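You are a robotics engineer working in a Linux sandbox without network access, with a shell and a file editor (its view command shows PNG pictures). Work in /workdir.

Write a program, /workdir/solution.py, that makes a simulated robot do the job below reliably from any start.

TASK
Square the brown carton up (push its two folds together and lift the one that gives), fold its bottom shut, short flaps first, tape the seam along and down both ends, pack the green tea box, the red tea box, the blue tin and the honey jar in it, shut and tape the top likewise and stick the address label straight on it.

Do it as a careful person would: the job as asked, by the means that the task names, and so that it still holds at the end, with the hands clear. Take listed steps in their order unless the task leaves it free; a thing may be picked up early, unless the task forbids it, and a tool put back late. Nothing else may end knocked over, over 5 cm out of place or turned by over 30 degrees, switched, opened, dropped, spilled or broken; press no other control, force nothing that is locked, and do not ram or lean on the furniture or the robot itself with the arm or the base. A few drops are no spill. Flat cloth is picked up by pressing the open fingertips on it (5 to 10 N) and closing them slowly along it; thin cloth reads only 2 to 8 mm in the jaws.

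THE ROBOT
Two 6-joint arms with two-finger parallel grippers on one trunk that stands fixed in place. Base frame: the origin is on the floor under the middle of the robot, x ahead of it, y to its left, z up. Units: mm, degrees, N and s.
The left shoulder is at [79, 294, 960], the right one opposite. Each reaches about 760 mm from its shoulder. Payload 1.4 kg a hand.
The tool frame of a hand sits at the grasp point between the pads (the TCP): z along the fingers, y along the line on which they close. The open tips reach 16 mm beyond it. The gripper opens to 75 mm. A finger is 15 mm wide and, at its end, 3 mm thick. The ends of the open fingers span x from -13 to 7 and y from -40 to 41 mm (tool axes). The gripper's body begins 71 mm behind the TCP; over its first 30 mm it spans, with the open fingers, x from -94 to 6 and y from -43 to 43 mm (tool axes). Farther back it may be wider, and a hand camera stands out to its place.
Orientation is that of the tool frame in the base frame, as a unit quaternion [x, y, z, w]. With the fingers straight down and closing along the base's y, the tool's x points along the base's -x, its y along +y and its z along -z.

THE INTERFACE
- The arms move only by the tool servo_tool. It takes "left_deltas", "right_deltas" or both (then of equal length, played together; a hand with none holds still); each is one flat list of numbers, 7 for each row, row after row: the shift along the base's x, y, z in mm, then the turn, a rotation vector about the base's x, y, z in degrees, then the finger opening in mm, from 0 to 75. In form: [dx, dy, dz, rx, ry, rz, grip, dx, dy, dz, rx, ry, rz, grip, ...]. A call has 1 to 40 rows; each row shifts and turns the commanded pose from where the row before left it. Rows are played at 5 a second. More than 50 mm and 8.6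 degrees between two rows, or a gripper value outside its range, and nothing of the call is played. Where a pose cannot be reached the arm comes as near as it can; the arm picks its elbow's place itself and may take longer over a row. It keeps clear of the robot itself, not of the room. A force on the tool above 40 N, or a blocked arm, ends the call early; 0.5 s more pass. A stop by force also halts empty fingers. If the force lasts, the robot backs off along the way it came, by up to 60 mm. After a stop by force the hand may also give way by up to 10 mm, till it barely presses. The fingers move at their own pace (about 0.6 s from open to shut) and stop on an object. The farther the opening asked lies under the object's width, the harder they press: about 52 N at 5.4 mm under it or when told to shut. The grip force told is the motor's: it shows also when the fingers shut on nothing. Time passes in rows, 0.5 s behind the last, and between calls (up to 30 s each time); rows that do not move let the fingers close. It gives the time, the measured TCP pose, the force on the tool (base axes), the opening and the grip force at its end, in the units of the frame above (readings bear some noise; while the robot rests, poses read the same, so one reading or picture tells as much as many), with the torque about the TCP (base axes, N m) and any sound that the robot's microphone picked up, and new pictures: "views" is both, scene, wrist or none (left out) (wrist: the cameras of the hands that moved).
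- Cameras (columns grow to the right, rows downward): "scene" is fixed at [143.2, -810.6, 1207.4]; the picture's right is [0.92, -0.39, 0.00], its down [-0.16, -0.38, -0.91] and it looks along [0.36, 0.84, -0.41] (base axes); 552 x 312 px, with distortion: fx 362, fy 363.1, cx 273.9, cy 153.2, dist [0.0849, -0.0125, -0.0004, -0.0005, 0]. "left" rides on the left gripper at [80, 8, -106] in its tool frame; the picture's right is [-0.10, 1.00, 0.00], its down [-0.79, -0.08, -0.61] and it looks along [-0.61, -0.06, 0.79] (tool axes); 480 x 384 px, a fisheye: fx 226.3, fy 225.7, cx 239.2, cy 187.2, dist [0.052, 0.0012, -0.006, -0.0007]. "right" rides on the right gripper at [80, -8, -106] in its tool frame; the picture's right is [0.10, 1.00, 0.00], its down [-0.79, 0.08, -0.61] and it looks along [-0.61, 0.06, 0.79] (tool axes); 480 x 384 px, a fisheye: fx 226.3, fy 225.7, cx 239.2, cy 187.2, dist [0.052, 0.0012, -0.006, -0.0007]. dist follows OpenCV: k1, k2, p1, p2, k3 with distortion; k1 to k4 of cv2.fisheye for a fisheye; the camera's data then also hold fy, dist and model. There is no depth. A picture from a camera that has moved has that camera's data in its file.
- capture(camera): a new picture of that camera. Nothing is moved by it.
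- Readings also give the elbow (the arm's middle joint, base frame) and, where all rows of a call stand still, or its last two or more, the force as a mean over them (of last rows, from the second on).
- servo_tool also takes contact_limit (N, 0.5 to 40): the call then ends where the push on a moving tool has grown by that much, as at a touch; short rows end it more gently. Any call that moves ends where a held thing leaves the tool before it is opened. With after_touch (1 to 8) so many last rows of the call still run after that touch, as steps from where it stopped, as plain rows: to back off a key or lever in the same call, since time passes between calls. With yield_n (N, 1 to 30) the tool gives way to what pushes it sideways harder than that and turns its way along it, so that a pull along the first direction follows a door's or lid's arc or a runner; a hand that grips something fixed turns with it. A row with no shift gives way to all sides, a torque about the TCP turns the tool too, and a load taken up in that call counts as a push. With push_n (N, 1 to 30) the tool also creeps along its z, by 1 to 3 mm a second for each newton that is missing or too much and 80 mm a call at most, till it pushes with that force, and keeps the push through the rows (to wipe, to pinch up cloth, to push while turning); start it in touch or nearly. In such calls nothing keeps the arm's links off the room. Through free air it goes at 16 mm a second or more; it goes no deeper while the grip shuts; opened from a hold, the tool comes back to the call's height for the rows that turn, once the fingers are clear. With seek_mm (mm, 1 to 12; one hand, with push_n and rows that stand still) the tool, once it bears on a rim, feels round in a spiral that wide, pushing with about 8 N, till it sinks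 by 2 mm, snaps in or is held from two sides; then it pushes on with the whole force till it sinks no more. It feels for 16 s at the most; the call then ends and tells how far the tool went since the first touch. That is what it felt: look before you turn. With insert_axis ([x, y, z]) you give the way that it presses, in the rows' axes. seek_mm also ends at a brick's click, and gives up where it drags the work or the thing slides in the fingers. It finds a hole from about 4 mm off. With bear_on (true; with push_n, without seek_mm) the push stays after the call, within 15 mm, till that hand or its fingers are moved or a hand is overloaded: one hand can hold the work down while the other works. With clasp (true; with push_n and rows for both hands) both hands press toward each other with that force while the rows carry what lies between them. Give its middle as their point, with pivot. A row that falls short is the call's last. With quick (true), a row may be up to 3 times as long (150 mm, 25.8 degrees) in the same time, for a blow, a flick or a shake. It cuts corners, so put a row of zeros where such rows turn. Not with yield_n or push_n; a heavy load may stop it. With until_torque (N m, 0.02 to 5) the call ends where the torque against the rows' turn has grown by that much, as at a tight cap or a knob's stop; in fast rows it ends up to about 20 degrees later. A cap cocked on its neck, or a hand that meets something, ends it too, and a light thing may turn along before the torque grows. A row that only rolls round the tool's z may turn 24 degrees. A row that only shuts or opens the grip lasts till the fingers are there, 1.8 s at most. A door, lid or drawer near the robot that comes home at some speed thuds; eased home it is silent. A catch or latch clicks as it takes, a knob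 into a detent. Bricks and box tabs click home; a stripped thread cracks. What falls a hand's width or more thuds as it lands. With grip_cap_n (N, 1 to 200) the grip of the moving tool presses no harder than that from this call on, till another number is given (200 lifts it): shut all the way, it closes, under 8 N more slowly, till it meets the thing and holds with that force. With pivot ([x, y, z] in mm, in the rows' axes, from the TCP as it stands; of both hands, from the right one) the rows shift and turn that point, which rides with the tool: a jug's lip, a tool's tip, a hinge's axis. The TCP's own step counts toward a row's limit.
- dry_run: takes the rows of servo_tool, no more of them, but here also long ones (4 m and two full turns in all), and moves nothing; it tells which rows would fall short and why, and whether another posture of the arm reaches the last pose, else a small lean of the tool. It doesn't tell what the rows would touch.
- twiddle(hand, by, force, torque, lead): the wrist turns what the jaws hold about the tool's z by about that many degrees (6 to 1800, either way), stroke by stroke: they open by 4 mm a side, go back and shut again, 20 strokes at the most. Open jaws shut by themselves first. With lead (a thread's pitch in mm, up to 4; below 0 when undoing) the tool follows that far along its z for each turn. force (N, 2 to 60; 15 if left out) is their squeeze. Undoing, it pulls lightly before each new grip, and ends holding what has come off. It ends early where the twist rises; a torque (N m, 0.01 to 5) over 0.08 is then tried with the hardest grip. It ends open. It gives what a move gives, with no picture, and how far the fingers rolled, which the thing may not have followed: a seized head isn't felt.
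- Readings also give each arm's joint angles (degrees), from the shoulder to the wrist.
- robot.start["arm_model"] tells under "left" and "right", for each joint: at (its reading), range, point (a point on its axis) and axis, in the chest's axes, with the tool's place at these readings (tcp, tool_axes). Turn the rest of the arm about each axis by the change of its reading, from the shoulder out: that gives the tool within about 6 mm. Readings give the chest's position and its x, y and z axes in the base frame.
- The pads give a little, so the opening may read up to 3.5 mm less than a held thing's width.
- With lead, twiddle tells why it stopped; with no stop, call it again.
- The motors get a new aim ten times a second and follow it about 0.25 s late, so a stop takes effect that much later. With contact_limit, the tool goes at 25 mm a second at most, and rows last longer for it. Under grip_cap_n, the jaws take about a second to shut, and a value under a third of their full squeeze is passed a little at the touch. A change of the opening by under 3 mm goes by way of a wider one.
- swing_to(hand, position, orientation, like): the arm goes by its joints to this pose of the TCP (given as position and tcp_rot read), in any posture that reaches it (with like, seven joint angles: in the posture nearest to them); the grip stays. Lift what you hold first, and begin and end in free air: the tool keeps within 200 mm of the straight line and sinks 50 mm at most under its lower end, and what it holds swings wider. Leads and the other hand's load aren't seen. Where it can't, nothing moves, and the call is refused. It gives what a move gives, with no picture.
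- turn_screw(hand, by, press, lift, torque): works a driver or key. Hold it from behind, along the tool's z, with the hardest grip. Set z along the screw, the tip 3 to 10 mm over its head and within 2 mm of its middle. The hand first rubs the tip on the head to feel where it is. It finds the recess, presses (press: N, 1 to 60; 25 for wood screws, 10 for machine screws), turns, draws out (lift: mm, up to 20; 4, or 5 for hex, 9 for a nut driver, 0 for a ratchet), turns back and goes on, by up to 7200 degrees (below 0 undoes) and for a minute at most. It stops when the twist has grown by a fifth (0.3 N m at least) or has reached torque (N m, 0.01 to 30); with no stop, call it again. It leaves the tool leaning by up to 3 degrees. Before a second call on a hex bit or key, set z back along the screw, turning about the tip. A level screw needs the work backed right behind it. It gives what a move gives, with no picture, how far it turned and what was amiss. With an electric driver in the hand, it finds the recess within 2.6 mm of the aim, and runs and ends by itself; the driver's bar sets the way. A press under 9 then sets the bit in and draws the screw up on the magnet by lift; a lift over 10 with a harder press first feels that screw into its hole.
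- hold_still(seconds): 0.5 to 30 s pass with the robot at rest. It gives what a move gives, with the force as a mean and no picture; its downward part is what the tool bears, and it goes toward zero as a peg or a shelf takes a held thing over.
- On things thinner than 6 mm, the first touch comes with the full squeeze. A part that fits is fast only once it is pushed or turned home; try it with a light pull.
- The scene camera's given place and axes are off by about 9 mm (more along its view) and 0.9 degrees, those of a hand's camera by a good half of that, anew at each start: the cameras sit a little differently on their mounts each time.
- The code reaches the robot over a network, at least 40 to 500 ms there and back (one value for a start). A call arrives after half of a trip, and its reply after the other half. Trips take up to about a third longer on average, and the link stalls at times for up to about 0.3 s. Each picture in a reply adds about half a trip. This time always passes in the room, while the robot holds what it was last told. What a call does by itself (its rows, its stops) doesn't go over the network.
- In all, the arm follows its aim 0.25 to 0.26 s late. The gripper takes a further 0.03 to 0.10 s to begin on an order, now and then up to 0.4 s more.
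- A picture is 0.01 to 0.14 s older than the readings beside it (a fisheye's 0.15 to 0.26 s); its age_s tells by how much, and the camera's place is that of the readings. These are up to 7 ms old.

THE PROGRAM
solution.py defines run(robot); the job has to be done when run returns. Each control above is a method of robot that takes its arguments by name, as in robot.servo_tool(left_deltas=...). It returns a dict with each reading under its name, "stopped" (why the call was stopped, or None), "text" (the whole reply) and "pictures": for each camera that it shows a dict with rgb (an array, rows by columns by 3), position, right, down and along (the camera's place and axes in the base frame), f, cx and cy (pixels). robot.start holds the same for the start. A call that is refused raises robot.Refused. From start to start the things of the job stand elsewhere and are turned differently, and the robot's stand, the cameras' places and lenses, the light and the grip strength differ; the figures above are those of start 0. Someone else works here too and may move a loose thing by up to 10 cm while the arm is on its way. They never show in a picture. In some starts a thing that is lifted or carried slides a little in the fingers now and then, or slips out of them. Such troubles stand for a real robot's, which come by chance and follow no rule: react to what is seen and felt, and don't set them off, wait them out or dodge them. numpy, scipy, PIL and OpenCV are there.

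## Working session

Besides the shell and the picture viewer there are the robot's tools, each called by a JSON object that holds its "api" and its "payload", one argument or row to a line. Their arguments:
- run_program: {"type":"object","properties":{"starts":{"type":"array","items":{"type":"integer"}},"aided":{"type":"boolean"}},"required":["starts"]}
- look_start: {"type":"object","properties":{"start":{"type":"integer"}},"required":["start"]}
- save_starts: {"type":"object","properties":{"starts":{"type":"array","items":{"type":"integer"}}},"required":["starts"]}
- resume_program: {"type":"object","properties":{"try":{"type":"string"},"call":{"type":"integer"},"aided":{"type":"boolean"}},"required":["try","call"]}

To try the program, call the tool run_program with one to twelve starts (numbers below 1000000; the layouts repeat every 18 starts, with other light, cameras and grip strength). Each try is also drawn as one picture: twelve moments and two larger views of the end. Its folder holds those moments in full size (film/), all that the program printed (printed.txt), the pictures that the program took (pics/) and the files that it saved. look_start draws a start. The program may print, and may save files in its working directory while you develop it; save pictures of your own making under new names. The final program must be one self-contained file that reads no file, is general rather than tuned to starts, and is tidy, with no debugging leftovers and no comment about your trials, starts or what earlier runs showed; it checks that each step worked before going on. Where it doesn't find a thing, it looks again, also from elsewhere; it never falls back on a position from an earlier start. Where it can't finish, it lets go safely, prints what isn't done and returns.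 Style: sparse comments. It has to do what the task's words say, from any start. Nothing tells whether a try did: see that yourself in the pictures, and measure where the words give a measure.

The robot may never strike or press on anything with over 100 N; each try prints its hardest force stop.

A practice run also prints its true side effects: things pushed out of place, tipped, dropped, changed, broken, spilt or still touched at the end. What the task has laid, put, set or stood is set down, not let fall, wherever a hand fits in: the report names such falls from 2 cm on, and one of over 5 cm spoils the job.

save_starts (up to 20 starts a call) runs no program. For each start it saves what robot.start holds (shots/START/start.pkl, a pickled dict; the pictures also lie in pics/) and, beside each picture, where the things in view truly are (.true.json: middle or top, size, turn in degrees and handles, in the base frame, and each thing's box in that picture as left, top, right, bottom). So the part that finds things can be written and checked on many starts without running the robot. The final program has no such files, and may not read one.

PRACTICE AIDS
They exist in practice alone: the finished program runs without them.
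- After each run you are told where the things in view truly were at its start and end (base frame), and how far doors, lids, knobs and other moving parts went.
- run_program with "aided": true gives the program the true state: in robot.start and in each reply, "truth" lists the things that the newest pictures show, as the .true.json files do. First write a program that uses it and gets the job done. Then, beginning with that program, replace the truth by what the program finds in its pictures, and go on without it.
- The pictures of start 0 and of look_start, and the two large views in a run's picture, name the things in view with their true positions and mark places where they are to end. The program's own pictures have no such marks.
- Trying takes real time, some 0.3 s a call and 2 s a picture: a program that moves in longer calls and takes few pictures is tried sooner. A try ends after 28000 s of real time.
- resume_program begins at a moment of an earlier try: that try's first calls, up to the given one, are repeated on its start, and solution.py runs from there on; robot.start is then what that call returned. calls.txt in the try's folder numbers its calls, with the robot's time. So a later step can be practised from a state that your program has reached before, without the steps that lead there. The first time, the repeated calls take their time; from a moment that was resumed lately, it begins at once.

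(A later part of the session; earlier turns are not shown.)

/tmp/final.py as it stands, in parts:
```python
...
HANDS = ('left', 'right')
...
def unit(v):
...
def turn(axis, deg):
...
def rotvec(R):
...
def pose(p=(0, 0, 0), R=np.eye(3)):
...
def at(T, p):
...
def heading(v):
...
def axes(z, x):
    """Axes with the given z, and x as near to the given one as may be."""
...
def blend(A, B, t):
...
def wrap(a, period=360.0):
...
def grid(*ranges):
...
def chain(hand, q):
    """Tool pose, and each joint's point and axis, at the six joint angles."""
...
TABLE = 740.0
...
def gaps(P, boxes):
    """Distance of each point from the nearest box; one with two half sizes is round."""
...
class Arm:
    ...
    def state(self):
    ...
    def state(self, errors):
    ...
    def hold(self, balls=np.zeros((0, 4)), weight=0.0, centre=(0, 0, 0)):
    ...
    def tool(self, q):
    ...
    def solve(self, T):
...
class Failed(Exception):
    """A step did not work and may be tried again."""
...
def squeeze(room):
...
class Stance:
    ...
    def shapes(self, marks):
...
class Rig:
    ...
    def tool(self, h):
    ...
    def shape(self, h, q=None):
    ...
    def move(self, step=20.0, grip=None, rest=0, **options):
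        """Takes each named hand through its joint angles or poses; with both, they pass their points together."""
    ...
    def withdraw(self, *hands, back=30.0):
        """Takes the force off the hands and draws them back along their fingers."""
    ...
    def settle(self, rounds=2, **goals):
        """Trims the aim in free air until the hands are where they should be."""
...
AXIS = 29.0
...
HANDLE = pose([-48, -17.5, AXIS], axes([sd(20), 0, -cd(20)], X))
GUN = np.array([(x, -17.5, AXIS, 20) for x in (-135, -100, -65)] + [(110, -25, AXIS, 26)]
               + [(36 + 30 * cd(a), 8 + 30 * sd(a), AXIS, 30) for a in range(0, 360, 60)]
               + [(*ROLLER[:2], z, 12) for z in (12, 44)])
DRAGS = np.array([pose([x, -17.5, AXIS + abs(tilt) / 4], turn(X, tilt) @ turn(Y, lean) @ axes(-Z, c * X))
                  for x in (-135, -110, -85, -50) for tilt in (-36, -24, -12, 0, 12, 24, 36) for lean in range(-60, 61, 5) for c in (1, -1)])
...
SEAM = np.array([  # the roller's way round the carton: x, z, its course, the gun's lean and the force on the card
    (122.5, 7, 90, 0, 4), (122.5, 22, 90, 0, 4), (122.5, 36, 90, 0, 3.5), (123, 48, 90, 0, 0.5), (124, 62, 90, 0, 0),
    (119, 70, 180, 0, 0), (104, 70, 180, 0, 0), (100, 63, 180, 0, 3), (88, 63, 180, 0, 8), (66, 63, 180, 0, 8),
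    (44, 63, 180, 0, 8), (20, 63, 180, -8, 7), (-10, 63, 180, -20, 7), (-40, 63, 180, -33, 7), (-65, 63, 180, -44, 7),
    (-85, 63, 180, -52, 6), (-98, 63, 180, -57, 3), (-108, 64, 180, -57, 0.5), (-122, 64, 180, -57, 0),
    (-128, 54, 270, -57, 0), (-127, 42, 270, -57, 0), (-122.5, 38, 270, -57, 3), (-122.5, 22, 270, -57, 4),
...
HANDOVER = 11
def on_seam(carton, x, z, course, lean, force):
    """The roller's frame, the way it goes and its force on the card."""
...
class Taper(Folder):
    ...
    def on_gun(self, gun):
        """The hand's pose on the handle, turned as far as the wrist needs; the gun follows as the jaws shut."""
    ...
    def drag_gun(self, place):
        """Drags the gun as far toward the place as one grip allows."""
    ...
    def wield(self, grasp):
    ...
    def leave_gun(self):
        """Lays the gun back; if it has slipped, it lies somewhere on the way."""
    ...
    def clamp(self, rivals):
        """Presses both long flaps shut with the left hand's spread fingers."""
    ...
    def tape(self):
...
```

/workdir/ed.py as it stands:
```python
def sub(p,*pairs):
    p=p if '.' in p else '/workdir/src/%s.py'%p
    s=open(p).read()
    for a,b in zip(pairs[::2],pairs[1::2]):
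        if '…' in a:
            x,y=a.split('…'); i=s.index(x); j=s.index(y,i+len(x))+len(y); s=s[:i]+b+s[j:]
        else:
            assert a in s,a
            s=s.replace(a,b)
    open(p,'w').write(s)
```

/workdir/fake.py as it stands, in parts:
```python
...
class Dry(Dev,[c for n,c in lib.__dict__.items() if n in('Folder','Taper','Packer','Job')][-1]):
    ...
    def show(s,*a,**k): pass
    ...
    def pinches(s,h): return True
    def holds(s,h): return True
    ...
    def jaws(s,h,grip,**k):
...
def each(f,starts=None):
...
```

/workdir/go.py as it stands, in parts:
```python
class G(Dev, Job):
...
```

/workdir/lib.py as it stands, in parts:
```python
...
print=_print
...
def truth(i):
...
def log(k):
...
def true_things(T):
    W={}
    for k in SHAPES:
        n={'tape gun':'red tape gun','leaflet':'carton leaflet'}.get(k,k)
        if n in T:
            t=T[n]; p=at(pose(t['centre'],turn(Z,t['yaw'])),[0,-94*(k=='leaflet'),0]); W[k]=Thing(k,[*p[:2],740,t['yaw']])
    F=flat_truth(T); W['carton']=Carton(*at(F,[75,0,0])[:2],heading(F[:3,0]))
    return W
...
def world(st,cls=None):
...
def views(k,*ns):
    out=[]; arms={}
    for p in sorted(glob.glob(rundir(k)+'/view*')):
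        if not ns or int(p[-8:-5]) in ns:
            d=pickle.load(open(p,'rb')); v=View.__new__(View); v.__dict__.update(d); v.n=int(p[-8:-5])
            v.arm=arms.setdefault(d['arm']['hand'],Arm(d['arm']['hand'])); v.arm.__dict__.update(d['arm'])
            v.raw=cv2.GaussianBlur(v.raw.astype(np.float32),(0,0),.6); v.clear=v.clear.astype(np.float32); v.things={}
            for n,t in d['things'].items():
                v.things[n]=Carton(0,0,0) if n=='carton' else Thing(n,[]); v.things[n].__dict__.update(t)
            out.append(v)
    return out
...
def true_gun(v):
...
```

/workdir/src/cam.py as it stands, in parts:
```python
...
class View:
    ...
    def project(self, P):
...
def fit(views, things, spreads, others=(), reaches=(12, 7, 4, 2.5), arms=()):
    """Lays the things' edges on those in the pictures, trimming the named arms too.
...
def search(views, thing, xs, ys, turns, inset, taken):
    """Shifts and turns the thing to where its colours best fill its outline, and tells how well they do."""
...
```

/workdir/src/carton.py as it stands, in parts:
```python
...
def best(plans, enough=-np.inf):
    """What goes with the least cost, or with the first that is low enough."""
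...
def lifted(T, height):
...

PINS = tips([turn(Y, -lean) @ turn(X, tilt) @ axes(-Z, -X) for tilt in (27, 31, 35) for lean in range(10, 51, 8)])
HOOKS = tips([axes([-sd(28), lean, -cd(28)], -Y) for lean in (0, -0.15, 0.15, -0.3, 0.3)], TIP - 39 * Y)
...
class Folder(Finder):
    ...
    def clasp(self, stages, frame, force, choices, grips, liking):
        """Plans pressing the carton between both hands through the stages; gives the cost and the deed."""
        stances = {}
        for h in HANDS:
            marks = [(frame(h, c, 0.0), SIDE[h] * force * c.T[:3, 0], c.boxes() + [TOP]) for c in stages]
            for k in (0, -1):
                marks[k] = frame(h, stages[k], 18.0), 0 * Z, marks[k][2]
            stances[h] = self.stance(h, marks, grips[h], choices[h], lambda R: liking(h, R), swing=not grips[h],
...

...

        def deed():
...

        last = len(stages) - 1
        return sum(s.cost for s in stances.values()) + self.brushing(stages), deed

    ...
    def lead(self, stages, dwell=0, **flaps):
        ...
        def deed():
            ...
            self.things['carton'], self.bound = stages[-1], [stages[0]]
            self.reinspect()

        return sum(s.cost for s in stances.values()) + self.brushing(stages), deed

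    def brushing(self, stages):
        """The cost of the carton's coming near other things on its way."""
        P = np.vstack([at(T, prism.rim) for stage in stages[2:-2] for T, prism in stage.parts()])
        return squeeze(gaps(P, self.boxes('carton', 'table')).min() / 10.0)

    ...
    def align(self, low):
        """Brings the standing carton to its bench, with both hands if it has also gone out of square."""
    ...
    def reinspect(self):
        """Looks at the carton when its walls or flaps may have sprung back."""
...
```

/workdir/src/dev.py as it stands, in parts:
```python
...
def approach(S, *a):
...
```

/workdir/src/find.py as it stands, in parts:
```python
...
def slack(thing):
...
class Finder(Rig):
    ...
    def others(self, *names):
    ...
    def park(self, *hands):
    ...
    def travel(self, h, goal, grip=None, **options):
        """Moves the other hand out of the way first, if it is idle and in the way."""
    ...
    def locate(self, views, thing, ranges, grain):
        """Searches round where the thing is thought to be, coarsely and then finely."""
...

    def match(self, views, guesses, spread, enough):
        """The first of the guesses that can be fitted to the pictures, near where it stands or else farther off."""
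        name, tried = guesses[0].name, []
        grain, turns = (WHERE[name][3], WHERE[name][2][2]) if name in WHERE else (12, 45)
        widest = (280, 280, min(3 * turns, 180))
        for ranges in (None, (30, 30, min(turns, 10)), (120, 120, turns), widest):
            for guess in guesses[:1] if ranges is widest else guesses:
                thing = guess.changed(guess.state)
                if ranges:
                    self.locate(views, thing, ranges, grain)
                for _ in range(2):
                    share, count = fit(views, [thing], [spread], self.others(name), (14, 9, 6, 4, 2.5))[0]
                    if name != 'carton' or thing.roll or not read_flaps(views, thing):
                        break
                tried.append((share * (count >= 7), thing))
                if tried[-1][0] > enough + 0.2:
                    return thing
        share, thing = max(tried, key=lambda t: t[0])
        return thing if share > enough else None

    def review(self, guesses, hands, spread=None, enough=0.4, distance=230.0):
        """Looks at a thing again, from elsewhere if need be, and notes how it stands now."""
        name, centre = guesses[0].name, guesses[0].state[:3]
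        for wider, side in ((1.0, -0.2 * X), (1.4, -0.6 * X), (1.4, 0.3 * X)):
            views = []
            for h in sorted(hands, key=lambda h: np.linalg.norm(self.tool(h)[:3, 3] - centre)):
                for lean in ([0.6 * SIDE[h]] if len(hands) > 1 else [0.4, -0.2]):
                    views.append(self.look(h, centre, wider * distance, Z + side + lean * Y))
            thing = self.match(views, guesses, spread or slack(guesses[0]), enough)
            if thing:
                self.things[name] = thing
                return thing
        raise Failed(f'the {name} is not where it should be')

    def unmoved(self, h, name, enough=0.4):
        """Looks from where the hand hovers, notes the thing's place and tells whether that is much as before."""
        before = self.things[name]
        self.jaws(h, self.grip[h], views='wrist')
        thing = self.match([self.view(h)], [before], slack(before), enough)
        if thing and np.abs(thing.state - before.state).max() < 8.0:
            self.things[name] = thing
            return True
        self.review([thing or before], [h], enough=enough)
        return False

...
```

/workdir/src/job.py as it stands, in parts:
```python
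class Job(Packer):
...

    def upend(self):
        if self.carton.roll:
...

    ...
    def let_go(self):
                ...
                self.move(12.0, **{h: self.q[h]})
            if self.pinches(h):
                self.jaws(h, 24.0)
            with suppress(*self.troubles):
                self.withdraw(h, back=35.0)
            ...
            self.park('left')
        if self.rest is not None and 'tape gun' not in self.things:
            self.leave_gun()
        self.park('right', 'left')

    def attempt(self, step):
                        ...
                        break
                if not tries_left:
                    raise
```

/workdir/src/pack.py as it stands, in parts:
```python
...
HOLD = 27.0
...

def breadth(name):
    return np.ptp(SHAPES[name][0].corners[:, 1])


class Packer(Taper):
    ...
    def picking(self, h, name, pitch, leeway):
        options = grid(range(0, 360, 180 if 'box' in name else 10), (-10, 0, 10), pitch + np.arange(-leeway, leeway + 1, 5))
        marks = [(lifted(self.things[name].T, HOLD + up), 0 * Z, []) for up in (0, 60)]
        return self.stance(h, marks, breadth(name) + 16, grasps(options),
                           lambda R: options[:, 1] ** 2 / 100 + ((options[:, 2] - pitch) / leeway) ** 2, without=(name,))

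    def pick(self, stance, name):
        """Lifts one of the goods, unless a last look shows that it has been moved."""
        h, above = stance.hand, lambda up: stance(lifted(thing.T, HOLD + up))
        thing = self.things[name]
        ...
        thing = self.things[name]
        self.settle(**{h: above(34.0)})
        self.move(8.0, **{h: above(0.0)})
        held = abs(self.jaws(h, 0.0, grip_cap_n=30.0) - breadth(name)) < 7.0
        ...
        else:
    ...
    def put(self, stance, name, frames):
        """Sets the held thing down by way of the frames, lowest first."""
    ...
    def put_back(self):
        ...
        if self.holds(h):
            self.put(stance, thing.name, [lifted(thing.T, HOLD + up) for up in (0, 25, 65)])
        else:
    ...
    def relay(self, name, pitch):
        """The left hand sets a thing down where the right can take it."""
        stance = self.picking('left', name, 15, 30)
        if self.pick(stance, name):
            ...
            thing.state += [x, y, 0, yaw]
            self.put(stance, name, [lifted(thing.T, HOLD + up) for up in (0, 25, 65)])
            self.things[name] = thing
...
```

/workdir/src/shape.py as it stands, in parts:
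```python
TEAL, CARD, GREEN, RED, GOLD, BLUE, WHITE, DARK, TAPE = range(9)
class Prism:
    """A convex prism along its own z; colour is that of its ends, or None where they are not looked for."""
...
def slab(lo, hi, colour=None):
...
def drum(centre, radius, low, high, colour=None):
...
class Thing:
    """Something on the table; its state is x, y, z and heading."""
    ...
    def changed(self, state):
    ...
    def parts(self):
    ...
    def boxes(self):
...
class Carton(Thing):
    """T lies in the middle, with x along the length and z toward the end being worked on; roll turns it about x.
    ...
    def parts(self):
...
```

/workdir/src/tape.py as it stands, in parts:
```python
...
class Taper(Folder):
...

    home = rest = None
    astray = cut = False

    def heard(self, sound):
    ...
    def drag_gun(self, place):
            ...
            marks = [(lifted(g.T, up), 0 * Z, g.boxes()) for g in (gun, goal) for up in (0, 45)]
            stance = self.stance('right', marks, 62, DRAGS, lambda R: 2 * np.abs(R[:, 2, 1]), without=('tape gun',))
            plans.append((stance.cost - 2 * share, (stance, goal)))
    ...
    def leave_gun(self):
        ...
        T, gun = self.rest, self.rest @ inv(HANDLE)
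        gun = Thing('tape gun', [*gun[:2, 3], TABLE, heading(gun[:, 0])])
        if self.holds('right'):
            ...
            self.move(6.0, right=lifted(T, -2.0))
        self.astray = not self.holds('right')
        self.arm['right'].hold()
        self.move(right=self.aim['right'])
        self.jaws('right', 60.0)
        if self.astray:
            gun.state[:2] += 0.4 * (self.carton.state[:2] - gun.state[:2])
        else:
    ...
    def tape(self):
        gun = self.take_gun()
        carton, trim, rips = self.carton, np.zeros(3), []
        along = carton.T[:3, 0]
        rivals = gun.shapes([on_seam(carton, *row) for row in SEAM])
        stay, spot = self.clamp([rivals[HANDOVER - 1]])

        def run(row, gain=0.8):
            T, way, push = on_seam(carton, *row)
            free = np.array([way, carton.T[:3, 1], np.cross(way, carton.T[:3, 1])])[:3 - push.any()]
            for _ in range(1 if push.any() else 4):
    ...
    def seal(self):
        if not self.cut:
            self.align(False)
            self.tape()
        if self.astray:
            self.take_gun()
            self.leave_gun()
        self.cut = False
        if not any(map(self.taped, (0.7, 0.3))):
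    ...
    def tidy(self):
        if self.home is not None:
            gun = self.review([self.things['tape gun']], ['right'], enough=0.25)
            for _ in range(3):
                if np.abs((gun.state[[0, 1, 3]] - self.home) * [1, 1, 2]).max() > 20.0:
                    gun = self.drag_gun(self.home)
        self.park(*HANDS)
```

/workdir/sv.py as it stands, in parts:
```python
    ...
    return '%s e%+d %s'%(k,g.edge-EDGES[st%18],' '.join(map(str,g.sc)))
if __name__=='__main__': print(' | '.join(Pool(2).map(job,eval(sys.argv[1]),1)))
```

```bash
cd /workdir && python3 - <<'E'
from ed import sub
sub('shape','''    'tape gun': [slab…(138, 0, 5))],''','''    'tape gun': [slab((-153, -27.5, 12), (-23, -7.5, 45), RED), drum((36, 8), 54, 5, 53, TAPE), drum((36, 8), 36.5, 4, 54, RED),
                 drum((141.5, -50.5), 12, 4, 54, DARK), Prism([(-38, -37), (143, -57), (148, -48), (65, 24), (-38, 19)], 0, 3, None)],''',
'len(self.corners) > 8','len(self.corners) > 10',
'''LENGTH, WIDTH, HEIGHT, BOARD, FLAP, FLUTE =''','''AXIS = 29.0


class Gun(Thing):
    """The tape gun; with a roll of 180 degrees it lies upside down."""

    def __init__(self, x, y, yaw, roll=0.0):
        super().__init__('tape gun', [x, y, TABLE, yaw])
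        self.roll = roll

    @property
    def T(self):
        return super().T @ pose(AXIS * Z, turn(X, self.roll)) @ pose(-AXIS * Z)


LENGTH, WIDTH, HEIGHT, BOARD, FLAP, FLUTE =''')
sub('tape','AXIS = 29.0\n','')
sub('find',"thing = Carton(x, y, yaw) if name == 'carton' else Thing(name, [x, y, TABLE, yaw])","thing = Carton(x, y, yaw) if name == 'carton' else Gun(x, y, yaw) if name == 'tape gun' else Thing(name, [x, y, TABLE, yaw])")
sub('dev',"Carton(0, 0, 0) if k == 'carton' else Thing(k, [])","Carton(0, 0, 0) if k == 'carton' else Gun(0, 0, 0) if k == 'tape gun' else Thing(k, [])")
E
sed -i "s/Carton(0,0,0) if n=='carton' else Thing(n,\[\])/Carton(0,0,0) if n=='carton' else Gun(0,0,0) if n=='tape gun' else Thing(n,[])/" lib.py; sed -n 55,62p lib.py; cat > t.py <<'E'
from lib import *
from multiprocessing import Pool
def f(s):
  V=[v for v in views((69,s)) if v.n>100 and v.arm.hand=='right' and 'tape gun' in v.things and v.truth['tape gun']['n']>=v.n-1]; out=[]
  for a,b in zip(V,V[1:]):
    t=true_gun(b); g=Gun(*t[[0,1,3]],180.*(b.truth['tape gun']['tilt']>90))
    near=lambda v: np.linalg.norm(v.project(g.state[:3])-[240,130])<130
    W=[a,b] if b.n-a.n==2 and near(a) and near(b) else [b] if near(b) and b.T[2,3]<960 else None
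    if not W: continue
    R=[]
    for d in (0,25,-25,60,-60):
        T=g.T@pose([36,8,0],turn(Z,d))@pose([-36,-8,0]); h=Gun(*T[:2,3],heading(T[:,0]),g.roll)
        sh,n=fit(W,[h],[slack(h)],[x for k,x in a.things.items() if k!='tape gun'],(14,9,6,4,2.5))[0]
        R.append((sh,n,search(W,h.changed(h.state),[0],[0],[0],4.0,[]),np.abs(h.state-g.state).max()))
    R=np.array(R); w=R[R[:,3]>12]
    out.append('%d %d %d r%d true %.2f %d s%.2f e%.0f'%(s,b.n,len(W),g.roll,*R[0])+' wrong %.2f s%.2f'%(w[:,0].max(),w[:,2].max()))
  return out[:7]
if __name__=='__main__':
  O=sum(Pool(2).map(f,(35,18,23,24,63,65,34)),[])
  for a,b in zip(O[::2],O[1::2]): print(a,'|',b)
E
time python3 t.py
```

```text
def true_things(T):
    W={}
    for k in SHAPES:
        n={'tape gun':'red tape gun','leaflet':'carton leaflet'}.get(k,k)
        if n in T:
            t=T[n]; p=at(pose(t['centre'],turn(Z,t['yaw'])),[0,-94*(k=='leaflet'),0]); W[k]=Thing(k,[*p[:2],740,t['yaw']])
    F=flat_truth(T); W['carton']=Carton(*at(F,[75,0,0])[:2],heading(F[:3,0]))
    return W
35 215 2 r0 true 0.64 105 s0.64 e1 wrong 0.63 s0.51 | 35 227 1 r0 true 0.77 61 s0.57 e2 wrong 0.61 s0.45
35 229 2 r0 true 0.79 119 s0.63 e2 wrong 0.60 s0.49 | 35 232 1 r0 true 0.75 48 s0.57 e1 wrong 0.60 s0.41
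18 248 2 r0 true 0.76 115 s0.63 e1 wrong 0.59 s0.48 | 18 251 1 r0 true 0.75 51 s0.59 e1 wrong 0.61 s0.47
18 647 1 r0 true 0.82 72 s0.60 e3 wrong 0.74 s0.50 | 18 649 2 r0 true 0.75 125 s0.63 e3 wrong 0.69 s0.52
18 652 1 r0 true 0.73 51 s0.57 e1 wrong 0.61 s0.46 | 23 234 2 r0 true 0.75 98 s0.65 e1 wrong 0.63 s0.51
23 237 1 r0 true 0.83 50 s0.58 e1 wrong 0.53 s0.43 | 23 321 1 r180 true 0.62 23 s0.54 e2 wrong 0.41 s0.37
23 323 2 r180 true 0.69 52 s0.68 e1 wrong 0.47 s0.44 | 23 335 1 r180 true 0.47 9 s0.27 e3 wrong 0.05 s0.03
23 337 2 r180 true 0.42 16 s0.30 e3 wrong 0.23 s0.19 | 23 339 2 r180 true 0.53 27 s0.37 e4 wrong 0.22 s0.18
24 358 2 r0 true 0.85 129 s0.67 e0 wrong 0.71 s0.52 | 63 248 2 r0 true 0.83 132 s0.71 e1 wrong 0.78 s0.59
63 251 1 r0 true 0.82 54 s0.59 e1 wrong 0.67 s0.44 | 63 613 1 r0 true 0.86 71 s0.66 e2 wrong 0.82 s0.60
63 615 2 r0 true 0.79 122 s0.71 e2 wrong 0.61 s0.56 | 63 618 1 r0 true 0.72 47 s0.57 e2 wrong 0.62 s0.43
65 282 2 r0 true 0.67 119 s0.63 e1 wrong 0.48 s0.40 | 65 294 1 r0 true 0.72 57 s0.52 e3 wrong 0.60 s0.41
65 296 2 r0 true 0.63 103 s0.62 e1 wrong 0.52 s0.41 | 34 251 2 r0 true 0.78 123 s0.66 e1 wrong 0.65 s0.52
34 254 1 r0 true 0.73 49 s0.54 e0 wrong 0.60 s0.40 | 34 607 1 r0 true 0.79 61 s0.59 e1 wrong 0.69 s0.49
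34 609 2 r0 true 0.78 123 s0.67 e1 wrong 0.64 s0.52 | 34 612 1 r0 true 0.74 46 s0.54 e1 wrong 0.60 s0.40
34 691 1 r0 true 0.52 14 s0.21 e1 wrong 0.33 s0.26 | 34 705 1 r0 true 0.70 62 s0.54 e3 wrong 0.63 s0.49
real	0m37.723s
user	1m3.539s
sys	0m1.136s
```

```bash
cd /workdir && for d in runs/069* runs/066*; do echo -n "${d#runs/}: "; awk '/== s4 |== s11 /{p=1; printf "%s ", $4 $7 "/" $9} /grasp|== s5|== s12/{p=0} p&&/lead|TROUBLE|why deed/{printf "%s; ", substr($0,1,44)}' $d/out.txt | cut -c1-220; echo; done; sed -n '/def give/,$p' src/body.py; cat fake.py | head -60; cat t2.py; cat go.py
```

```text
069_start18: s445/37] s1152/49] 

069_start20: 
069_start23: s452/37] 

069_start24: s452/48] #380 TROUBLE a move was cut short seal:1710 ; why deed l 10.5 6:carton25=-0.8; #400 TROUBLE a flap is not in the hand seal:; why deed l 3.9 6:carton7=0.1; #417 TROUBLE a flap is not in the hand seal:; 

069_start28: s442/35] s1151/48] 

069_start32: s452/48] s1151/47] 

069_start34: s445/40] s1152/48] 

069_start35: s452/50] 

069_start57: s445/43] s1151/49] 

069_start58: s444/44] s1152/48] why deed l 3.0 6:carton7=0.1; #726 t1734 lead 2.6 dC[-5 -2 0][-0 0 8] bt48; 

069_start63: s445/37] s1141/44] #605 t1479 lead 2.5 dC[-6 -12 1][-0 0 9] bt4; 

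069_start65: s446/39] 

066_start26: s445/36] s1139/45] 

066_start30: s445/38] s1134/35] #662 TROUBLE the tape is not cut seal:1633 t; 

066_start31: s445/40] s1133/34] 

066_start39: 
066_start40: s439/46] #365 TROUBLE the tape does not run along the; s1134/32] #742 t1833 lead 2.5 dC[4 -6 -2][-0 -0 8] bt3; #791 TROUBLE a move was cut short seal:1633 ; why deed l 18.4 0:lee=-1.4 0:room50=-0.8 5:c; #815 TROUBLE a mo

066_start45: s446/36] #362 TROUBLE the tape does not run along the; #461 TROUBLE the tape does not run along the; #560 TROUBLE the tape does not run along the; 

066_start47: 
066_start51: s445/37] s1134/34] #617 t1626 lead 2.5 dC[-8 5 -1][-0 0 1] bt33; 

    def give(self, q, force, point):
        """How far the joints must be aimed past q to put this force on a point of the tool."""
        T, P, A = chain(self.hand, q + self.offset)
        arms = (T[..., :3, :3] @ np.asarray(point, float)[..., None])[..., 0] + T[..., :3, 3]
        torque = (A * np.cross(arms[..., None, :] - P, np.asarray(force, float)[..., None, :])).sum(-1)
        return np.degrees(torque / 1000.0 / STIFFNESS)

    def stretch(self, q, give):
        """How far the aim lies past the tool, as a share of what the robot allows before it takes the arm for blocked."""
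        return np.linalg.norm((chain(self.hand, q + give)[0] - chain(self.hand, q)[0])[..., :3, 3], axis=-1) / 86.0

    def outreach(self, q):
        """How far the wrist is from the shoulder's upright axis, near which the arm loses its way."""
        P = chain(self.hand, q)[1]
        return ((P[..., 4, :] - P[..., 0, :]) * (P[..., 1, :] - P[..., 0, :])).sum(-1) / 20.0

    def balls(self, q, grip):
        T, P, A = chain(self.hand, q + self.offset)
        fingers = [np.column_stack([FINGER[:, 0], s * (grip / 2 + FINGER[:, 2]), FINGER[:, 1]]) for s in (1, -1)]
        place = lambda p: p @ np.swapaxes(T[..., :3, :3], -1, -2) + T[..., None, :3, 3]
        _, p2, p3, p4, p5, _ = np.moveaxis(P, -2, 0)
        links = ([p5 + 65.0 * SIDE[self.hand] * A[..., 4, :]] + [p4 + t * (p3 - p4) for t in np.linspace(0, 1, 6)]
                 + [p3 + t * (p2 - p3) for t in (0.25, 0.5, 0.75, 1.0)])
        return at(self.base, np.concatenate([place(np.vstack(fingers + [PALM[:, :3]])), np.stack(links, -2),
                                             place(self.held[:, :3])], -2))

    def clearance(self, q, grip, boxes, touched=(), other=None, wanted=None):
        """Least gap round the arm as a share of what is wanted; the fingertips may meet the touched boxes."""
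        P = self.balls(q, grip)
        gap = gaps(P, touched)
        gap[..., TIPS] = 1e3
        gap = np.minimum(gap, gaps(P, boxes))
        free = np.r_[:HAND, len(RADII):len(self.radii)]
        gap[..., free] = np.minimum(gap[..., free], apart(P[..., free, :], P[..., UPPER, :], RADII[UPPER] + 6.0))
        if other is not None:
            gap = np.minimum(gap, apart(P, *other) - 10.0)
        return ((gap - self.radii) / (wanted or self.room)).min(-1)

    def leeway(self, q, grip):
        """Like clearance, for the gap that the robot itself reckons it has to its stand."""
        P = at(inv(self.base), self.balls(q - self.offset, grip))[..., :len(RADII), :]
        return (gaps(P, [STAND]) - RADII).min(-1) / 8.0
import sys,os,io
from lib import *
import lib
class Dry(Dev,[c for n,c in lib.__dict__.items() if n in('Folder','Taper','Packer','Job')][-1]):
    def view(s,h): pass
    def match(s,v,g,*a): return g[0]
    def pick(s,S,name):
        s.width=breadth(name); r=super().pick(S,name); s.width=22; return r
    def show(s,*a,**k): pass
    def note(s,r): pass
    def pinches(s,h): return True
    def holds(s,h): return True
    def taped(s,x): return True
    def gauge_gun(s): return s.wield(HANDLE@spun(Y,7))
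    def nipped(s,x): return True
    def heard(s,x): return True
    def jaws(s,h,grip,**k):
        super().jaws(h,grip,**k); return s.width if hasattr(s,'width') else 22
    def reach(s,h,T,force=(0,0,0),point=(0,0,0)):
        q=super().reach(h,T,force,point); s.real[tuple(q.round(4))]=super().reach(h,T); return q
    def take(s,r):
        super().take(r)
        if s.live: s.q={h:s.real.get(tuple(s.aim[h].round(4)),s.aim[h]) for h in HANDS}
    real={}
    def route(s,h,goal,grip):
        c=s.arm[h].clearance(goal,grip,[],other=s.shape(other(h)))
        if c<.3: lib.print('clash',*[f.function for f in inspect.stack()[3:7] if f.function!='approach'],h[0],'%.1f'%c)
        return super().route(h,goal,grip)
Stance.lag=lambda s,f:np.zeros(3)
def dry(st,f):
    out=[]; lib.print=lambda *a:out.append(' '.join(' '.join(map(str,a)).split()))
    g=world(st,Dry); g.st=st; t0=time.time()
    try: g.park(*HANDS); f(g)
    except Failed as e:
        import traceback; lib.print('FAIL',e,*['%s:%d'%(t.name,t.lineno) for t in traceback.extract_tb(e.__traceback__) if 'src' in t.filename and 'rig' not in t.filename])
    return '%d cpu%.0f t%.0f '%(st,time.time()-t0,g.now['time_s'])+'; '.join(out).replace('why ','')
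def one(f,st,a): return str(a)+dry(st,lambda g:f(g,*a))[1:]
def scan(f,st,args,n=300):
    import multiprocessing as mp
    with mp.Pool(2) as p:
        for l in p.starmap(one,[(f,st,a) for a in args],1): print(l[:n])
def each(f,starts=None):
    import multiprocessing as mp
    with mp.Pool(2) as p:
        for l in p.starmap(dry,[(s,f) for s in starts or [int(a) for a in sys.argv[1:]] or range(18)],1): print(l[:700])
def load(g,tag):
    for k,d in pickle.load(open('data/%s%d.pkl'%(tag,g.st),'rb')).items(): g.things[k].__dict__.update(d)
from fake import *
def f(g):
    g.why=2.5
    for k,(n,s) in enumerate(g.steps()[1:]):
        if k in (5,6,7,8): del g.things[GOODS[k-5]]; continue
        s()
        if k in (0,1,2,4,9,10): lib.print(k,g.carton.place[:3].round())
each(f)


class G(Dev, Job):
    def trouble(self, e):
        import traceback
        print('#%d TROUBLE %s %s' % (self.n, str(e)[:120], ' '.join('%s:%d' % (t.name, t.lineno) for t in traceback.extract_tb(e.__traceback__)[1:])))

@guarded
def run(robot):
    g = G(robot, RES)
    for k, (name, step) in enumerate(g.steps()):
        if k < getattr(g, 'done', 0): continue
        g.attempt(step); g.done = k + 1; g.mark('s%d' % (k + 1))
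        if g.done == UPTO: break
```

```bash
cd /workdir && cat > t.py <<'E'
from lib import *
for s in (18,23,24,28,32,34,35,57,58,63,65):
    R=[]
    for r in log((69,s)):
        for h in HANDS:
            q=np.delete(r[h+'_joint angles'],2); A,B=chain(h,q)[0],chain(h,r['sent'][h])[0]
            d=np.linalg.norm((A-B)[:3,3]); a=np.linalg.norm(rotvec(A[:3,:3].T@B[:3,:3]))
            if d>70 and (not r['stopped'] or 'blocked' in r['stopped']): R.append((round(d),round(a),r['n'],h[0],'B' if r['stopped'] else ''))
    print(s,sorted(R)[::-1][:4],[x for x in R if x[4]])
E
python3 t.py | tr -d "',"
```

```text
18 [(88 15 284 l ) (88 15 283 l ) (88 15 282 l ) (88 15 279 l )] []
23 [(84 13 254 l ) (83 13 258 l ) (83 13 257 l ) (83 13 256 l )] []
24 [(231 66 379 r ) (88 15 398 l ) (87 15 399 l ) (84 14 376 l )] []
28 [(84 15 268 l ) (84 15 267 l ) (84 14 273 l ) (84 14 272 l )] []
32 [(86 14 268 l ) (86 13 649 l ) (86 13 648 l ) (85 14 267 l )] []
34 [(86 15 285 l ) (86 15 284 l ) (86 15 283 l ) (86 15 282 l )] []
35 [(88 15 266 l ) (88 15 265 l ) (88 15 264 l ) (88 15 261 l )] []
57 [(84 15 278 l ) (84 15 277 l ) (84 15 276 l ) (84 15 273 l )] []
58 [(77 14 795 l ) (77 14 794 l ) (75 14 793 l ) (75 14 357 l )] []
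63 [(91 16 671 l ) (89 16 674 l ) (89 16 673 l ) (89 16 672 l )] []
65 [(88 14 83 l B) (85 13 352 l ) (81 12 349 l ) (80 15 326 l )] [(88 14 83 l B) (79 13 118 l B)]
```

```bash
cd /workdir && cat > t.py <<'E'
from lib import *
import os
ok=[]
for d in sorted(glob.glob('runs/0[3-6]*')):
    k=int(d[5:8]); s=int(d.split('start')[1])
    try: L=log((k,s))
    except Exception: continue
    for p,r in zip(L,L[1:]):
      if 'sent' not in r or np.shape(r['sent']['left'])!=(6,): continue
      for h in HANDS:
        q=np.delete(r[h+'_joint angles'],2); A,B=chain(h,q)[0],chain(h,r['sent'][h])[0]; e=(B-A)[:3,3]; mv=np.linalg.norm((B-chain(h,p['sent'][h])[0])[:3,3])
        t='%d %d %d %s d%.0f %s dq%s mv%.0f F%s'%(k,s,r['n'],h[0],np.linalg.norm(e),e.round(),(r['sent'][h]-q).round(),mv,np.round(r[h+'_wrist_force']))
        if r['stopped'] and 'blocked' in r['stopped'] and '('+h in r['text'].split('stopped in')[1][:30]: print('B',t,r['text'].split('stopped in')[1][:7])
        elif not r['stopped'] and not p['stopped'] and mv>5: ok.append((np.linalg.norm(e),t))
for _,t in sorted(ok)[::-1][:8]: print(t)
E
python3 t.py
```

```text
Traceback (most recent call last):
  File "/workdir/t.py", line 13, in <module>
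    if r['stopped'] and 'blocked' in r['stopped'] and '('+h in r['text'].split('stopped in')[1][:30]: print('B',t,r['text'].split('stopped in')[1][:7])
                                                               ~^^^^^^^^
KeyError: 'text'
```

```bash
cd /workdir && sed -i "s/if 'sent' not in r or/if 'text' not in r or 'sent' not in r or/" t.py && python3 t.py | sed 's/\. / /g; s/\.\]/]/g; s/  */ /g'
```

```text
B 58 11 65 l d91 [-27 46 -73] dq[-1 4 2 7 -4 1] mv78 F[ 0 -1 -0] row 13
B 58 11 95 l d90 [-29 44 -73] dq[-0 4 4 5 -4 2] mv99 F[0 1 1] row 16
B 58 6 48 l d130 [122 -42 -14] dq[ -2 3 1 -34 7 -1] mv229 F[ 0 -1 0] row 29
B 58 6 468 l d38 [ -3 24 -29] dq[ -5 -16 7 38 -17 -5] mv11 F[ 0 0 -0] row 10
B 61 26 187 l d124 [ -39 48 -107] dq[-0 6 4 11 -1 -1] mv22 F[-2 2 0] row 3 
B 61 27 281 l d133 [ -37 59 -113] dq[ 0 5 5 13 -0 0] mv0 F[-0 0 2] row 3 
B 61 27 325 l d135 [ -35 60 -115] dq[ 0 6 3 15 0 -0] mv29 F[ 0 -1 2] row 3 
B 61 27 378 l d133 [ -36 62 -113] dq[-0 5 3 15 -0 -0] mv12 F[-0 1 2] row 7 
B 61 29 104 l d75 [ -9 7 -74] dq[0 3 1 7 1 3] mv237 F[ 2 -1 0] row 25
B 61 29 117 l d75 [-11 6 -74] dq[0 3 2 7 0 1] mv231 F[ 1 -1 -1] row 23
B 61 29 131 l d75 [-11 4 -74] dq[0 3 1 6 1 2] mv63 F[ 1 -2 -1] row 2 
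B 61 33 239 l d117 [ -41 44 -100] dq[ 0 5 4 11 -3 -0] mv0 F[-1 2 1] row 1 
B 64 26 358 l d120 [-43 53 -99] dq[-0 6 4 12 0 -0] mv29 F[0 0 2] row 3 
B 66 47 61 l d90 [-33 46 -69] dq[-0 3 3 7 -1 1] mv93 F[ 0 -2 0] row 20
B 66 47 113 l d98 [-35 50 -76] dq[-0 4 2 9 -1 1] mv94 F[-0 -1 -0] row 20
B 66 47 131 l d95 [-33 48 -75] dq[-0 4 2 8 -1 1] mv90 F[-0 -1 0] row 20
B 69 65 83 l d88 [-30 48 -67] dq[-0 3 3 8 -1 1] mv80 F[ 2 -1 -1] row 13
B 69 65 118 l d79 [-28 43 -60] dq[-0 3 2 8 -1 1] mv32 F[-0 -0 0] row 6 
66 40 813 l d143 [ -21 28 -139] dq[2 8 6 4 5 2] mv677 F[ 5 -3 11]
61 21 236 r d143 [ -8 139 -31] dq[14 8 -5 -7 -5 -5] mv438 F[-3 2 -1]
66 30 668 r d126 [108 -1 64] dq[-51 21 -20 36 -25 114] mv531 F[-0 -0 -2]
61 21 167 r d116 [-63 -8 -97] dq[ 1 6 6 8 -2 1] mv14 F[-3 -3 20]
61 33 157 l d116 [ -18 51 -103] dq[-1 6 4 8 4 -1] mv24 F[-6 8 18]
61 21 166 r d107 [-60 -5 -88] dq[ 1 6 5 8 -3 1] mv15 F[-0 -1 18]
61 27 280 l d106 [-28 47 -91] dq[-0 4 4 9 0 0] mv32 F[ 2 -3 12]
61 33 238 l d106 [-38 39 -91] dq[ 0 4 4 9 -3 -0] mv18 F[-0 2 12]
```

```bash
cd /workdir && cp -r src src_069 && python3 - <<'E'
from ed import sub
sub('carton','for lean in range(10, 51, 8)])','for lean in range(10, 35, 6)])',
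'''    def brushing(self, stages):…/ 10.0)''','''    def brushing(self, stages):
        """The cost of a thing's coming near others on its way."""
        P = np.vstack([at(T, prism.rim) for stage in stages for T, prism in stage.parts()])
        return squeeze(gaps(P, self.boxes(stages[0].name, 'table')).min() / 10.0)''',
'''        last = len(stages) - 1
        return sum(s.cost for s in stances.values()) + self.brushing(stages), deed''','''        last = len(stages) - 1
        return sum(s.cost for s in stances.values()) + self.brushing(stages[2:-2]), deed''',
'''            self.reinspect()

        return sum(s.cost for s in stances.values()) + self.brushing(stages), deed''','''            self.reinspect()

        return sum(s.cost for s in stances.values()) + self.brushing(stages[2:-2]), deed''')
sub('shape','''        return super().T @ pose(AXIS * Z, turn(X, self.roll)) @ pose(-AXIS * Z)
''','''        return super().T @ pose(AXIS * Z, turn(X, self.roll)) @ pose(-AXIS * Z)

    @property
    def place(self):
        return self.state[[0, 1, 3]]

    def way(self, place):
        return np.array([*place[:2] - self.state[:2], 0.0, 0.0 if self.roll else wrap(place[2] - self.state[3])])

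    def distance(self, place):
        """How far it is from lying face up at an x, y and heading."""
        return np.linalg.norm(self.way(place) * [1.0, 1.0, 0.0, 1.5]) + 4.0 * self.roll
''')
sub('tape','''FLATS =''','''HINGES = [pose(R=np.array([turn(Y, lean) @ axes(-Z, c * X) for lean in range(-70, 71, 5)])) for c in (1, -1)]
BUTT = np.array([-120.0, -17.5, AXIS])
RISING = [(0, 0, 0), (0, 0, 120), (10, 0, 220), (50, 0, 282)]
SINKING = [(-250, 0, 282), (-250, 0, 238), (-180, 0, 236), (-110, 0, 215), (-45, 0, 178), (0, 0, 110), (0, 0, 0)]
FLATS =''',
'''    home = rest = None
    astray = cut = False
''','''    home, rest, cut = None, None, False
''',
'''    def drag_gun(self, place):…        return stance

''','''    def match(self, views, guesses, spread, enough):
        """The gun's round parts fit at any heading, so it is searched for at all of them, and either side up."""
        if guesses[0].name != 'tape gun':
            return super().match(views, guesses, spread, enough)
        for reach in (40, 280):
            guns = [Gun(*guesses[0].place, roll) for roll in (0.0, 180.0)]
            scores = [self.locate(views, gun, (reach, reach, 180), 11) for gun in guns]
            fits = [fit(views, [gun], [spread], self.others(gun.name))[0] for gun in guns]
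            self.show('gun %s %s' % (100 * np.array(scores), 100 * np.array(fits)[:, 0]), [])
            k = np.argmax([score * share * count for score, (share, count) in zip(scores, fits)])
            if scores[k] > 0.44 and fits[k][0] > enough:
                return guns[k]

    def see_gun(self):
        return self.review([self.things['tape gun']], ['right'], distance=290.0)

    def drags(self, gun, place):
        """Ways of dragging the gun toward a place: the cost, and the goal, grip force and steps of each."""
        for shift, spin in ((1.0, 1.0), (0.6, 0.6), (0.3, 0.3), (1.0, 0.4), (0.6, 0.0), (0.3, -0.2)):
            way = gun.way(place) * [shift, shift, 0.0, spin]
            stages = [gun.changed(gun.state + t * way) for t in np.linspace(0, 1, 6)]
            marks = [(lifted(stages[k].T, up), 0 * Z, stages[k].boxes()) for k, up in ((0, 45), (0, 0), (3, 0), (5, 0), (5, 45))]
            stance = self.stance('right', marks, 62, DRAGS, lambda R: 2 * np.abs(R[:, 2, 1]), without=('tape gun',))
            steps = [(stance, g.T, 1.2 * unit(way[:3] + Z)) for g in stages]
            yield (stance.cost + self.brushing(stages[2:]) + 3.0 * (stages[-1].distance(place) - gun.distance(place)) / (np.linalg.norm(gun.way(place)) + 20.0),
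                   (stages[-1], 14.0 if abs(stance.G[2, 1]) > 0.3 else 45.0, steps))

    def flips(self, gun, place):
        """Ways of hanging the gun from its handle's end, loosely held, and laying it down on its other side."""
        start = pose(at(gun.T, BUTT), turn(Z, gun.state[3])) @ pose(RISING)
        for back, _, spin in grid((0, 90), [0], range(-180, 180, 40)) + [0, 0, 20]:
            goal = Gun(*place[:2] - back * turn(Z, place[2] + spin)[:2, 0], place[2] + spin)
            end = pose(at(goal.T, BUTT), turn(Z, goal.state[3] + 180.0)) @ pose(SINKING)
            frames = [*start, *[blend(start[-1], end[0], t) for t in (0.25, 0.5, 0.75)], *end]
            hanging = np.array([T[:3, 3] - 160 * Z for T in frames[3:-3]])
            cost = (goal.distance(place) / 120.0 + self.brushing([goal]) + squeeze(gaps(hanging, self.boxes('tape gun', 'table')).min() / 70.0)
                    + squeeze((at(goal.T, GUN[2:, :3])[:, 0].min() - self.edge) / 20.0) - 7.0)
            for hinges in HINGES:
                stances = [self.stance('right', [(T, 0 * Z, [])], 62, hinges, lambda R: 0.5 * (1 + R[:, 2, 2]), without=('tape gun',)) for T in frames]
                rolls = [self.arm['right'].solve(T @ stance.G)[0][5] for stance, T in zip(stances, frames)]
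                steps = list(zip(stances, frames, np.array([0, 2, 3, 4, 4, 4, 4, 4, 2, 2, 2, 2, 2, 1])[:, None] * Z))
                yield cost + max(stance.cost for stance in stances) + 20.0 * (np.abs(np.diff(rolls)).max() > 130), (goal, 14.0, steps)

    def shift_gun(self, place):
        """Brings the gun nearer to lying face up at the place."""
        gun = self.things['tape gun']
        goal, force, steps = best([*self.drags(gun, place), *(self.flips(gun, place) if gun.roll else ())])
        self.show('shift %s %d to %s %d at %d' % (gun.place, gun.roll, goal.place, goal.roll, force), [])
        (first, A, _), (last, B, _) = steps[0], steps[-1]
        path = [stance(T, pull) for stance, T, pull in steps] + [last(B)]
        first.approach(first(lifted(A, 45.0)), first(lifted(A, 36.0)))
        self.move(10.0, right=first(A))
        if self.jaws('right', 0.0, grip_cap_n=force) > 12.0:
            self.move(8.0, right=path)
            self.things['tape gun'] = goal
        self.jaws('right', 62.0, grip_cap_n=200.0)
        self.withdraw('right', back=50.0)
        return self.see_gun()

    def handy(self, gun):
        return not gun.roll and self.arm['right'].solve(pose([0 * Z, 80 * Z]) @ self.on_gun(gun))[1].min() > 2.0

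    def ready_gun(self):
        """Sees to it that the gun lies face up and within reach, near its place."""
        gun, plain = self.see_gun(), Gun(0, 0, 0)
        self.home = gun.place if self.home is None else self.home
        probes = [('right', lifted(plain.T @ HANDLE, up)[None], 60, 0 * Z) for up in (0, 80)]
        place = self.home if self.handy(Gun(*self.home)) else self.spot(self.home, [plain], GUN[2:, :3], probes, (130.0, 130.0, 60.0))
        for _ in range(7):
            if self.handy(gun) and gun.distance(place) < 130.0:
                return
            place = self.spot(self.home, [plain], GUN[2:, :3], probes, (130.0, 130.0, 60.0))
            gun = self.shift_gun(place)
        raise Failed('the tape gun is out of reach')

    def take_gun(self):
        for _ in range(3):
            self.travel('right', lifted(self.on_gun(self.things['tape gun']), 60.0), 65.0)
            if self.unmoved('right', 'tape gun'):
                break
            self.show('GUNMOVED', [])
            self.ready_gun()
        T = self.on_gun(self.things['tape gun'])
        self.travel('right', lifted(T, 60.0), 65.0)
        self.settle(right=lifted(T, 36.0))
        self.settle(right=T)
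        if abs(self.jaws('right', 0.0, grip_cap_n=200.0) - 22.0) > 5.0:
            raise Failed('the tape gun is not in the hand')
        self.wield(HANDLE)
        self.rest = T
        del self.things['tape gun']
        self.move(10.0, right=lifted(T, 80.0))

''',
'''        gun = Thing('tape gun', [*gun[:2, 3], TABLE, heading(gun[:, 0])])''','''        gun = Gun(*gun[:2, 3], heading(gun[:, 0]))''',
'''        self.astray = not self.holds('right')
''','''        slipped = not self.holds('right')
''',
'''        if self.astray:
            gun.state[:2] += 0.4 * (self.carton.state[:2] - gun.state[:2])''','''        if slipped:
            gun.state[:2] += 0.4 * (self.tool('right')[:2, 3] - gun.state[:2])''',
'''        gun = self.take_gun()
        carton, trim, rips = self.carton, np.zeros(3), []
        along = carton.T[:3, 0]
        rivals = gun.shapes([on_seam(carton, *row) for row in SEAM])
        stay, spot = self.clamp([rivals[HANDOVER - 1]])
''','''        carton, trim, rips = self.carton, np.zeros(3), []
        along = carton.T[:3, 0]
        gun = self.wield(HANDLE)
        rivals = gun.shapes([on_seam(carton, *row) for row in SEAM])
        self.arm['right'].hold()
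        stay, spot = self.clamp([rivals[HANDOVER - 1]])
        self.take_gun()
''',
'''        if not self.cut:
            self.align(False)
            self.tape()
        if self.astray:
            self.take_gun()
            self.leave_gun()
''','''        self.ready_gun()
        if not self.cut:
            self.align(False)
            self.tape()
''',
'''        if self.home is not None:
            gun = self.review…        self.park(*HANDS)''','''        if self.home is not None:
            gun = self.see_gun()
            for _ in range(5):
                if gun.distance(self.home) > 34.0:
                    gun = self.shift_gun(self.home)
        self.park(*HANDS)''',
"stance = self.stance('right', marks, 62, DRAGS, lambda","stance = self.stance('right', marks, 62, about @ DRAGS, lambda",
'''        for shift, spin in ((1.0''','''        about = pose(BUTT, turn(X, gun.roll)) @ pose(-BUTT)
        for shift, spin in ((1.0''')
sub('find',"def unmoved(self, h, name, enough=0.4):","def unmoved(self, h, name):","slack(before), enough)","slack(before), 0.4)","[h], enough=enough)","[h])",
"np.abs(thing.state - before.state).max() < 8.0","np.abs(wrap(thing.state - before.state)).max() < 8.0")
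sub('pack','''def breadth(name):''','''def over(thing, up):
    """Where one of the goods is held when lifted so high; above the others it is drawn in a little, for reach."""
    return pose([-0.8 * max(0.0, up - 34.0), 0.0, HOLD + up]) @ thing.T


def breadth(name):''',
"(-10, 0, 10), pitch","range(-20, 21, 10), pitch","(lifted(self.things[name].T, HOLD + up), 0 * Z, []) for up in (0, 60)","(over(self.things[name], up), 0 * Z, []) for up in (0, 34, 60)",
"options[:, 1] ** 2 / 100","np.abs(options[:, 1]) / 10",
"stance(lifted(thing.T, HOLD + up))","stance(over(thing, up))",
"self.put(stance, thing.name, [lifted(thing.T, HOLD + up) for up in (0, 25, 65)])","self.put(stance, thing.name, [over(thing, up) for up in (0, 25, 60)])",
"self.put(stance, name, [lifted(thing.T, HOLD + up) for up in (0, 25, 65)])","self.put(stance, name, [over(thing, up) for up in (0, 25, 60)])",
"self.picking('left', name, 15, 30)","self.picking('left', name, 20, 40)",
'''        self.settle(**{h: above(34.0)})
''','''        self.move(**{h: above(60.0)})
        self.settle(**{h: above(34.0)})
''')
sub('job','''                        break
                if not tries_left:
                    raise''','''                        break
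                if not tries_left or self.load or self.wielding:
                    raise''','''        if self.rest is not None and 'tape gun' not in self.things:
''','''        if self.wielding:
''','''            if self.pinches(h):
                self.jaws(h, 24.0)
''','''            if self.grip[h] == 0.0 and self.now[h + '_opening'] > 1.0 and not self.arm[h].weight:
                self.jaws(h, min(75.0, self.now[h + '_opening'] + 22.0), grip_cap_n=200.0)
''','''    def upend(self):''','''    @property
    def wielding(self):
        return self.rest is not None and 'tape gun' not in self.things

    def upend(self):''')
E
sed -i "s/W\[k\]=Thing(k,\[\*p\[:2\],740,t\['yaw'\]\])/W[k]=Gun(*p[:2],t['yaw']) if k=='tape gun' else Thing(k,[*p[:2],740,t['yaw']])/" lib.py
cat > t.py <<'E'
from lib import *
import lib
from multiprocessing import Pool
def f(s):
  V=[v for v in views((69,s)) if v.n>100 and v.arm.hand=='right' and 'tape gun' in v.things and v.truth['tape gun']['n']>=v.n-3]; out=[]
  J=world(s%18,Job); said=[]; J.show=lambda t,*a:said.append(t[4:].replace('. ',' '))
  for a,b in zip(V,V[1:]):
    t=true_gun(b); g=Gun(*t[[0,1,3]],180.*(b.truth['tape gun']['tilt']>90))
    near=lambda v: np.linalg.norm(v.project(b.things['tape gun'].state[:3])-[240,130])<130
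    W=[a,b] if b.n-a.n==2 and near(a) and near(b) else [b] if near(b) and b.T[2,3]<960 else None
    if not W or len(out)>(2 if s not in(23,34) else 11): continue
    J.things=b.things; said.clear(); t0=time.time(); h=J.match(W,[b.things['tape gun']],slack(g),.4)
    out.append('%d %d %d r%d %s %s %.0fs'%(s,b.n,len(W),g.roll,h and (h.roll,round(np.abs(wrap(h.state-g.state)).max())),' '.join(said),time.time()-t0))
  return out
if __name__=='__main__':
  np.set_printoptions(precision=0)
  for l in sum(Pool(2).map(f,(23,34,35,18,24,63,65),1),[]): print(l.replace('.]',']'))
E
time python3 t.py
```

```text
23 232 1 r0 (0.0, 1) [56 42] [70 49] 1s
23 234 2 r0 (0.0, 1) [65 47] [76 50] 1s
23 237 1 r0 (0.0, 1) [58 57] [83 83] 1s
23 309 1 r180 None [10  0] [10  0] [25 21] [14 33] 5s
23 321 1 r180 (180.0, 2) [25 32] [29 31] [23 49] [57 62] 5s
23 323 2 r180 (180.0, 1) [31 20] [34 12] [30 67] [49 69] 9s
23 335 1 r180 None [10 17] [ 6 11] [17 26] [60 47] 5s
23 337 2 r180 None [ 9 13] [ 5 15] [20 31] [11 42] 10s
23 339 2 r180 None [11 14] [8 7] [18 37] [29 53] 9s
23 341 2 r180 None [15 13] [12 11] [23 30] [40 24] 9s
23 353 1 r180 None [18 30] [ 8 33] [24 31] [30 26] 5s
23 355 2 r180 None [21 26] [16 14] [28 33] [18 17] 9s
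34 251 2 r0 (0.0, 1) [65 51] [77 59] 1s
34 254 1 r0 (0.0, 0) [52 56] [73 83] 0s
34 607 1 r0 (0.0, 1) [57 50] [79 66] 1s
34 609 2 r0 (0.0, 1) [65 50] [78 58] 1s
34 612 1 r0 (0.0, 1) [52 54] [73 78] 0s
34 691 1 r0 None [10  3] [5 3] [27 27] [26 23] 5s
34 693 2 r0 None [10  9] [6 5] [29 21] [34 20] 10s
34 705 1 r0 (0.0, 3) [55 48] [69 59] 1s
34 707 2 r0 (0.0, 2) [58 56] [67 68] 1s
34 719 1 r0 (0.0, 3) [53 47] [69 71] 1s
34 721 2 r0 (0.0, 1) [60 54] [57 61] 1s
34 733 1 r0 (0.0, 3) [51 51] [70 79] 1s
35 215 2 r0 (0.0, 0) [64 54] [62 58] 1s
35 227 1 r0 (0.0, 2) [55 37] [76 41] 0s
35 229 2 r0 (0.0, 2) [61 45] [78 46] 1s
18 246 1 r0 (0.0, 2) [53 40] [69 39] 1s
18 248 2 r0 (0.0, 1) [63 54] [76 61] 1s
18 251 1 r0 (0.0, 1) [58 59] [75 84] 1s
24 358 2 r0 (0.0, 0) [65 48] [86 58] 1s
63 246 1 r0 (0.0, 1) [61 41] [81 45] 0s
63 248 2 r0 (0.0, 1) [71 58] [83 77] 1s
63 251 1 r0 (0.0, 1) [58 56] [80 83] 1s
65 282 2 r0 (0.0, 1) [61 48] [67 53] 1s
65 294 1 r0 (0.0, 3) [48 44] [72 53] 1s
65 296 2 r0 (0.0, 1) [59 44] [63 44] 1s
real	1m10.218s
user	1m42.641s
sys	0m2.913s
```

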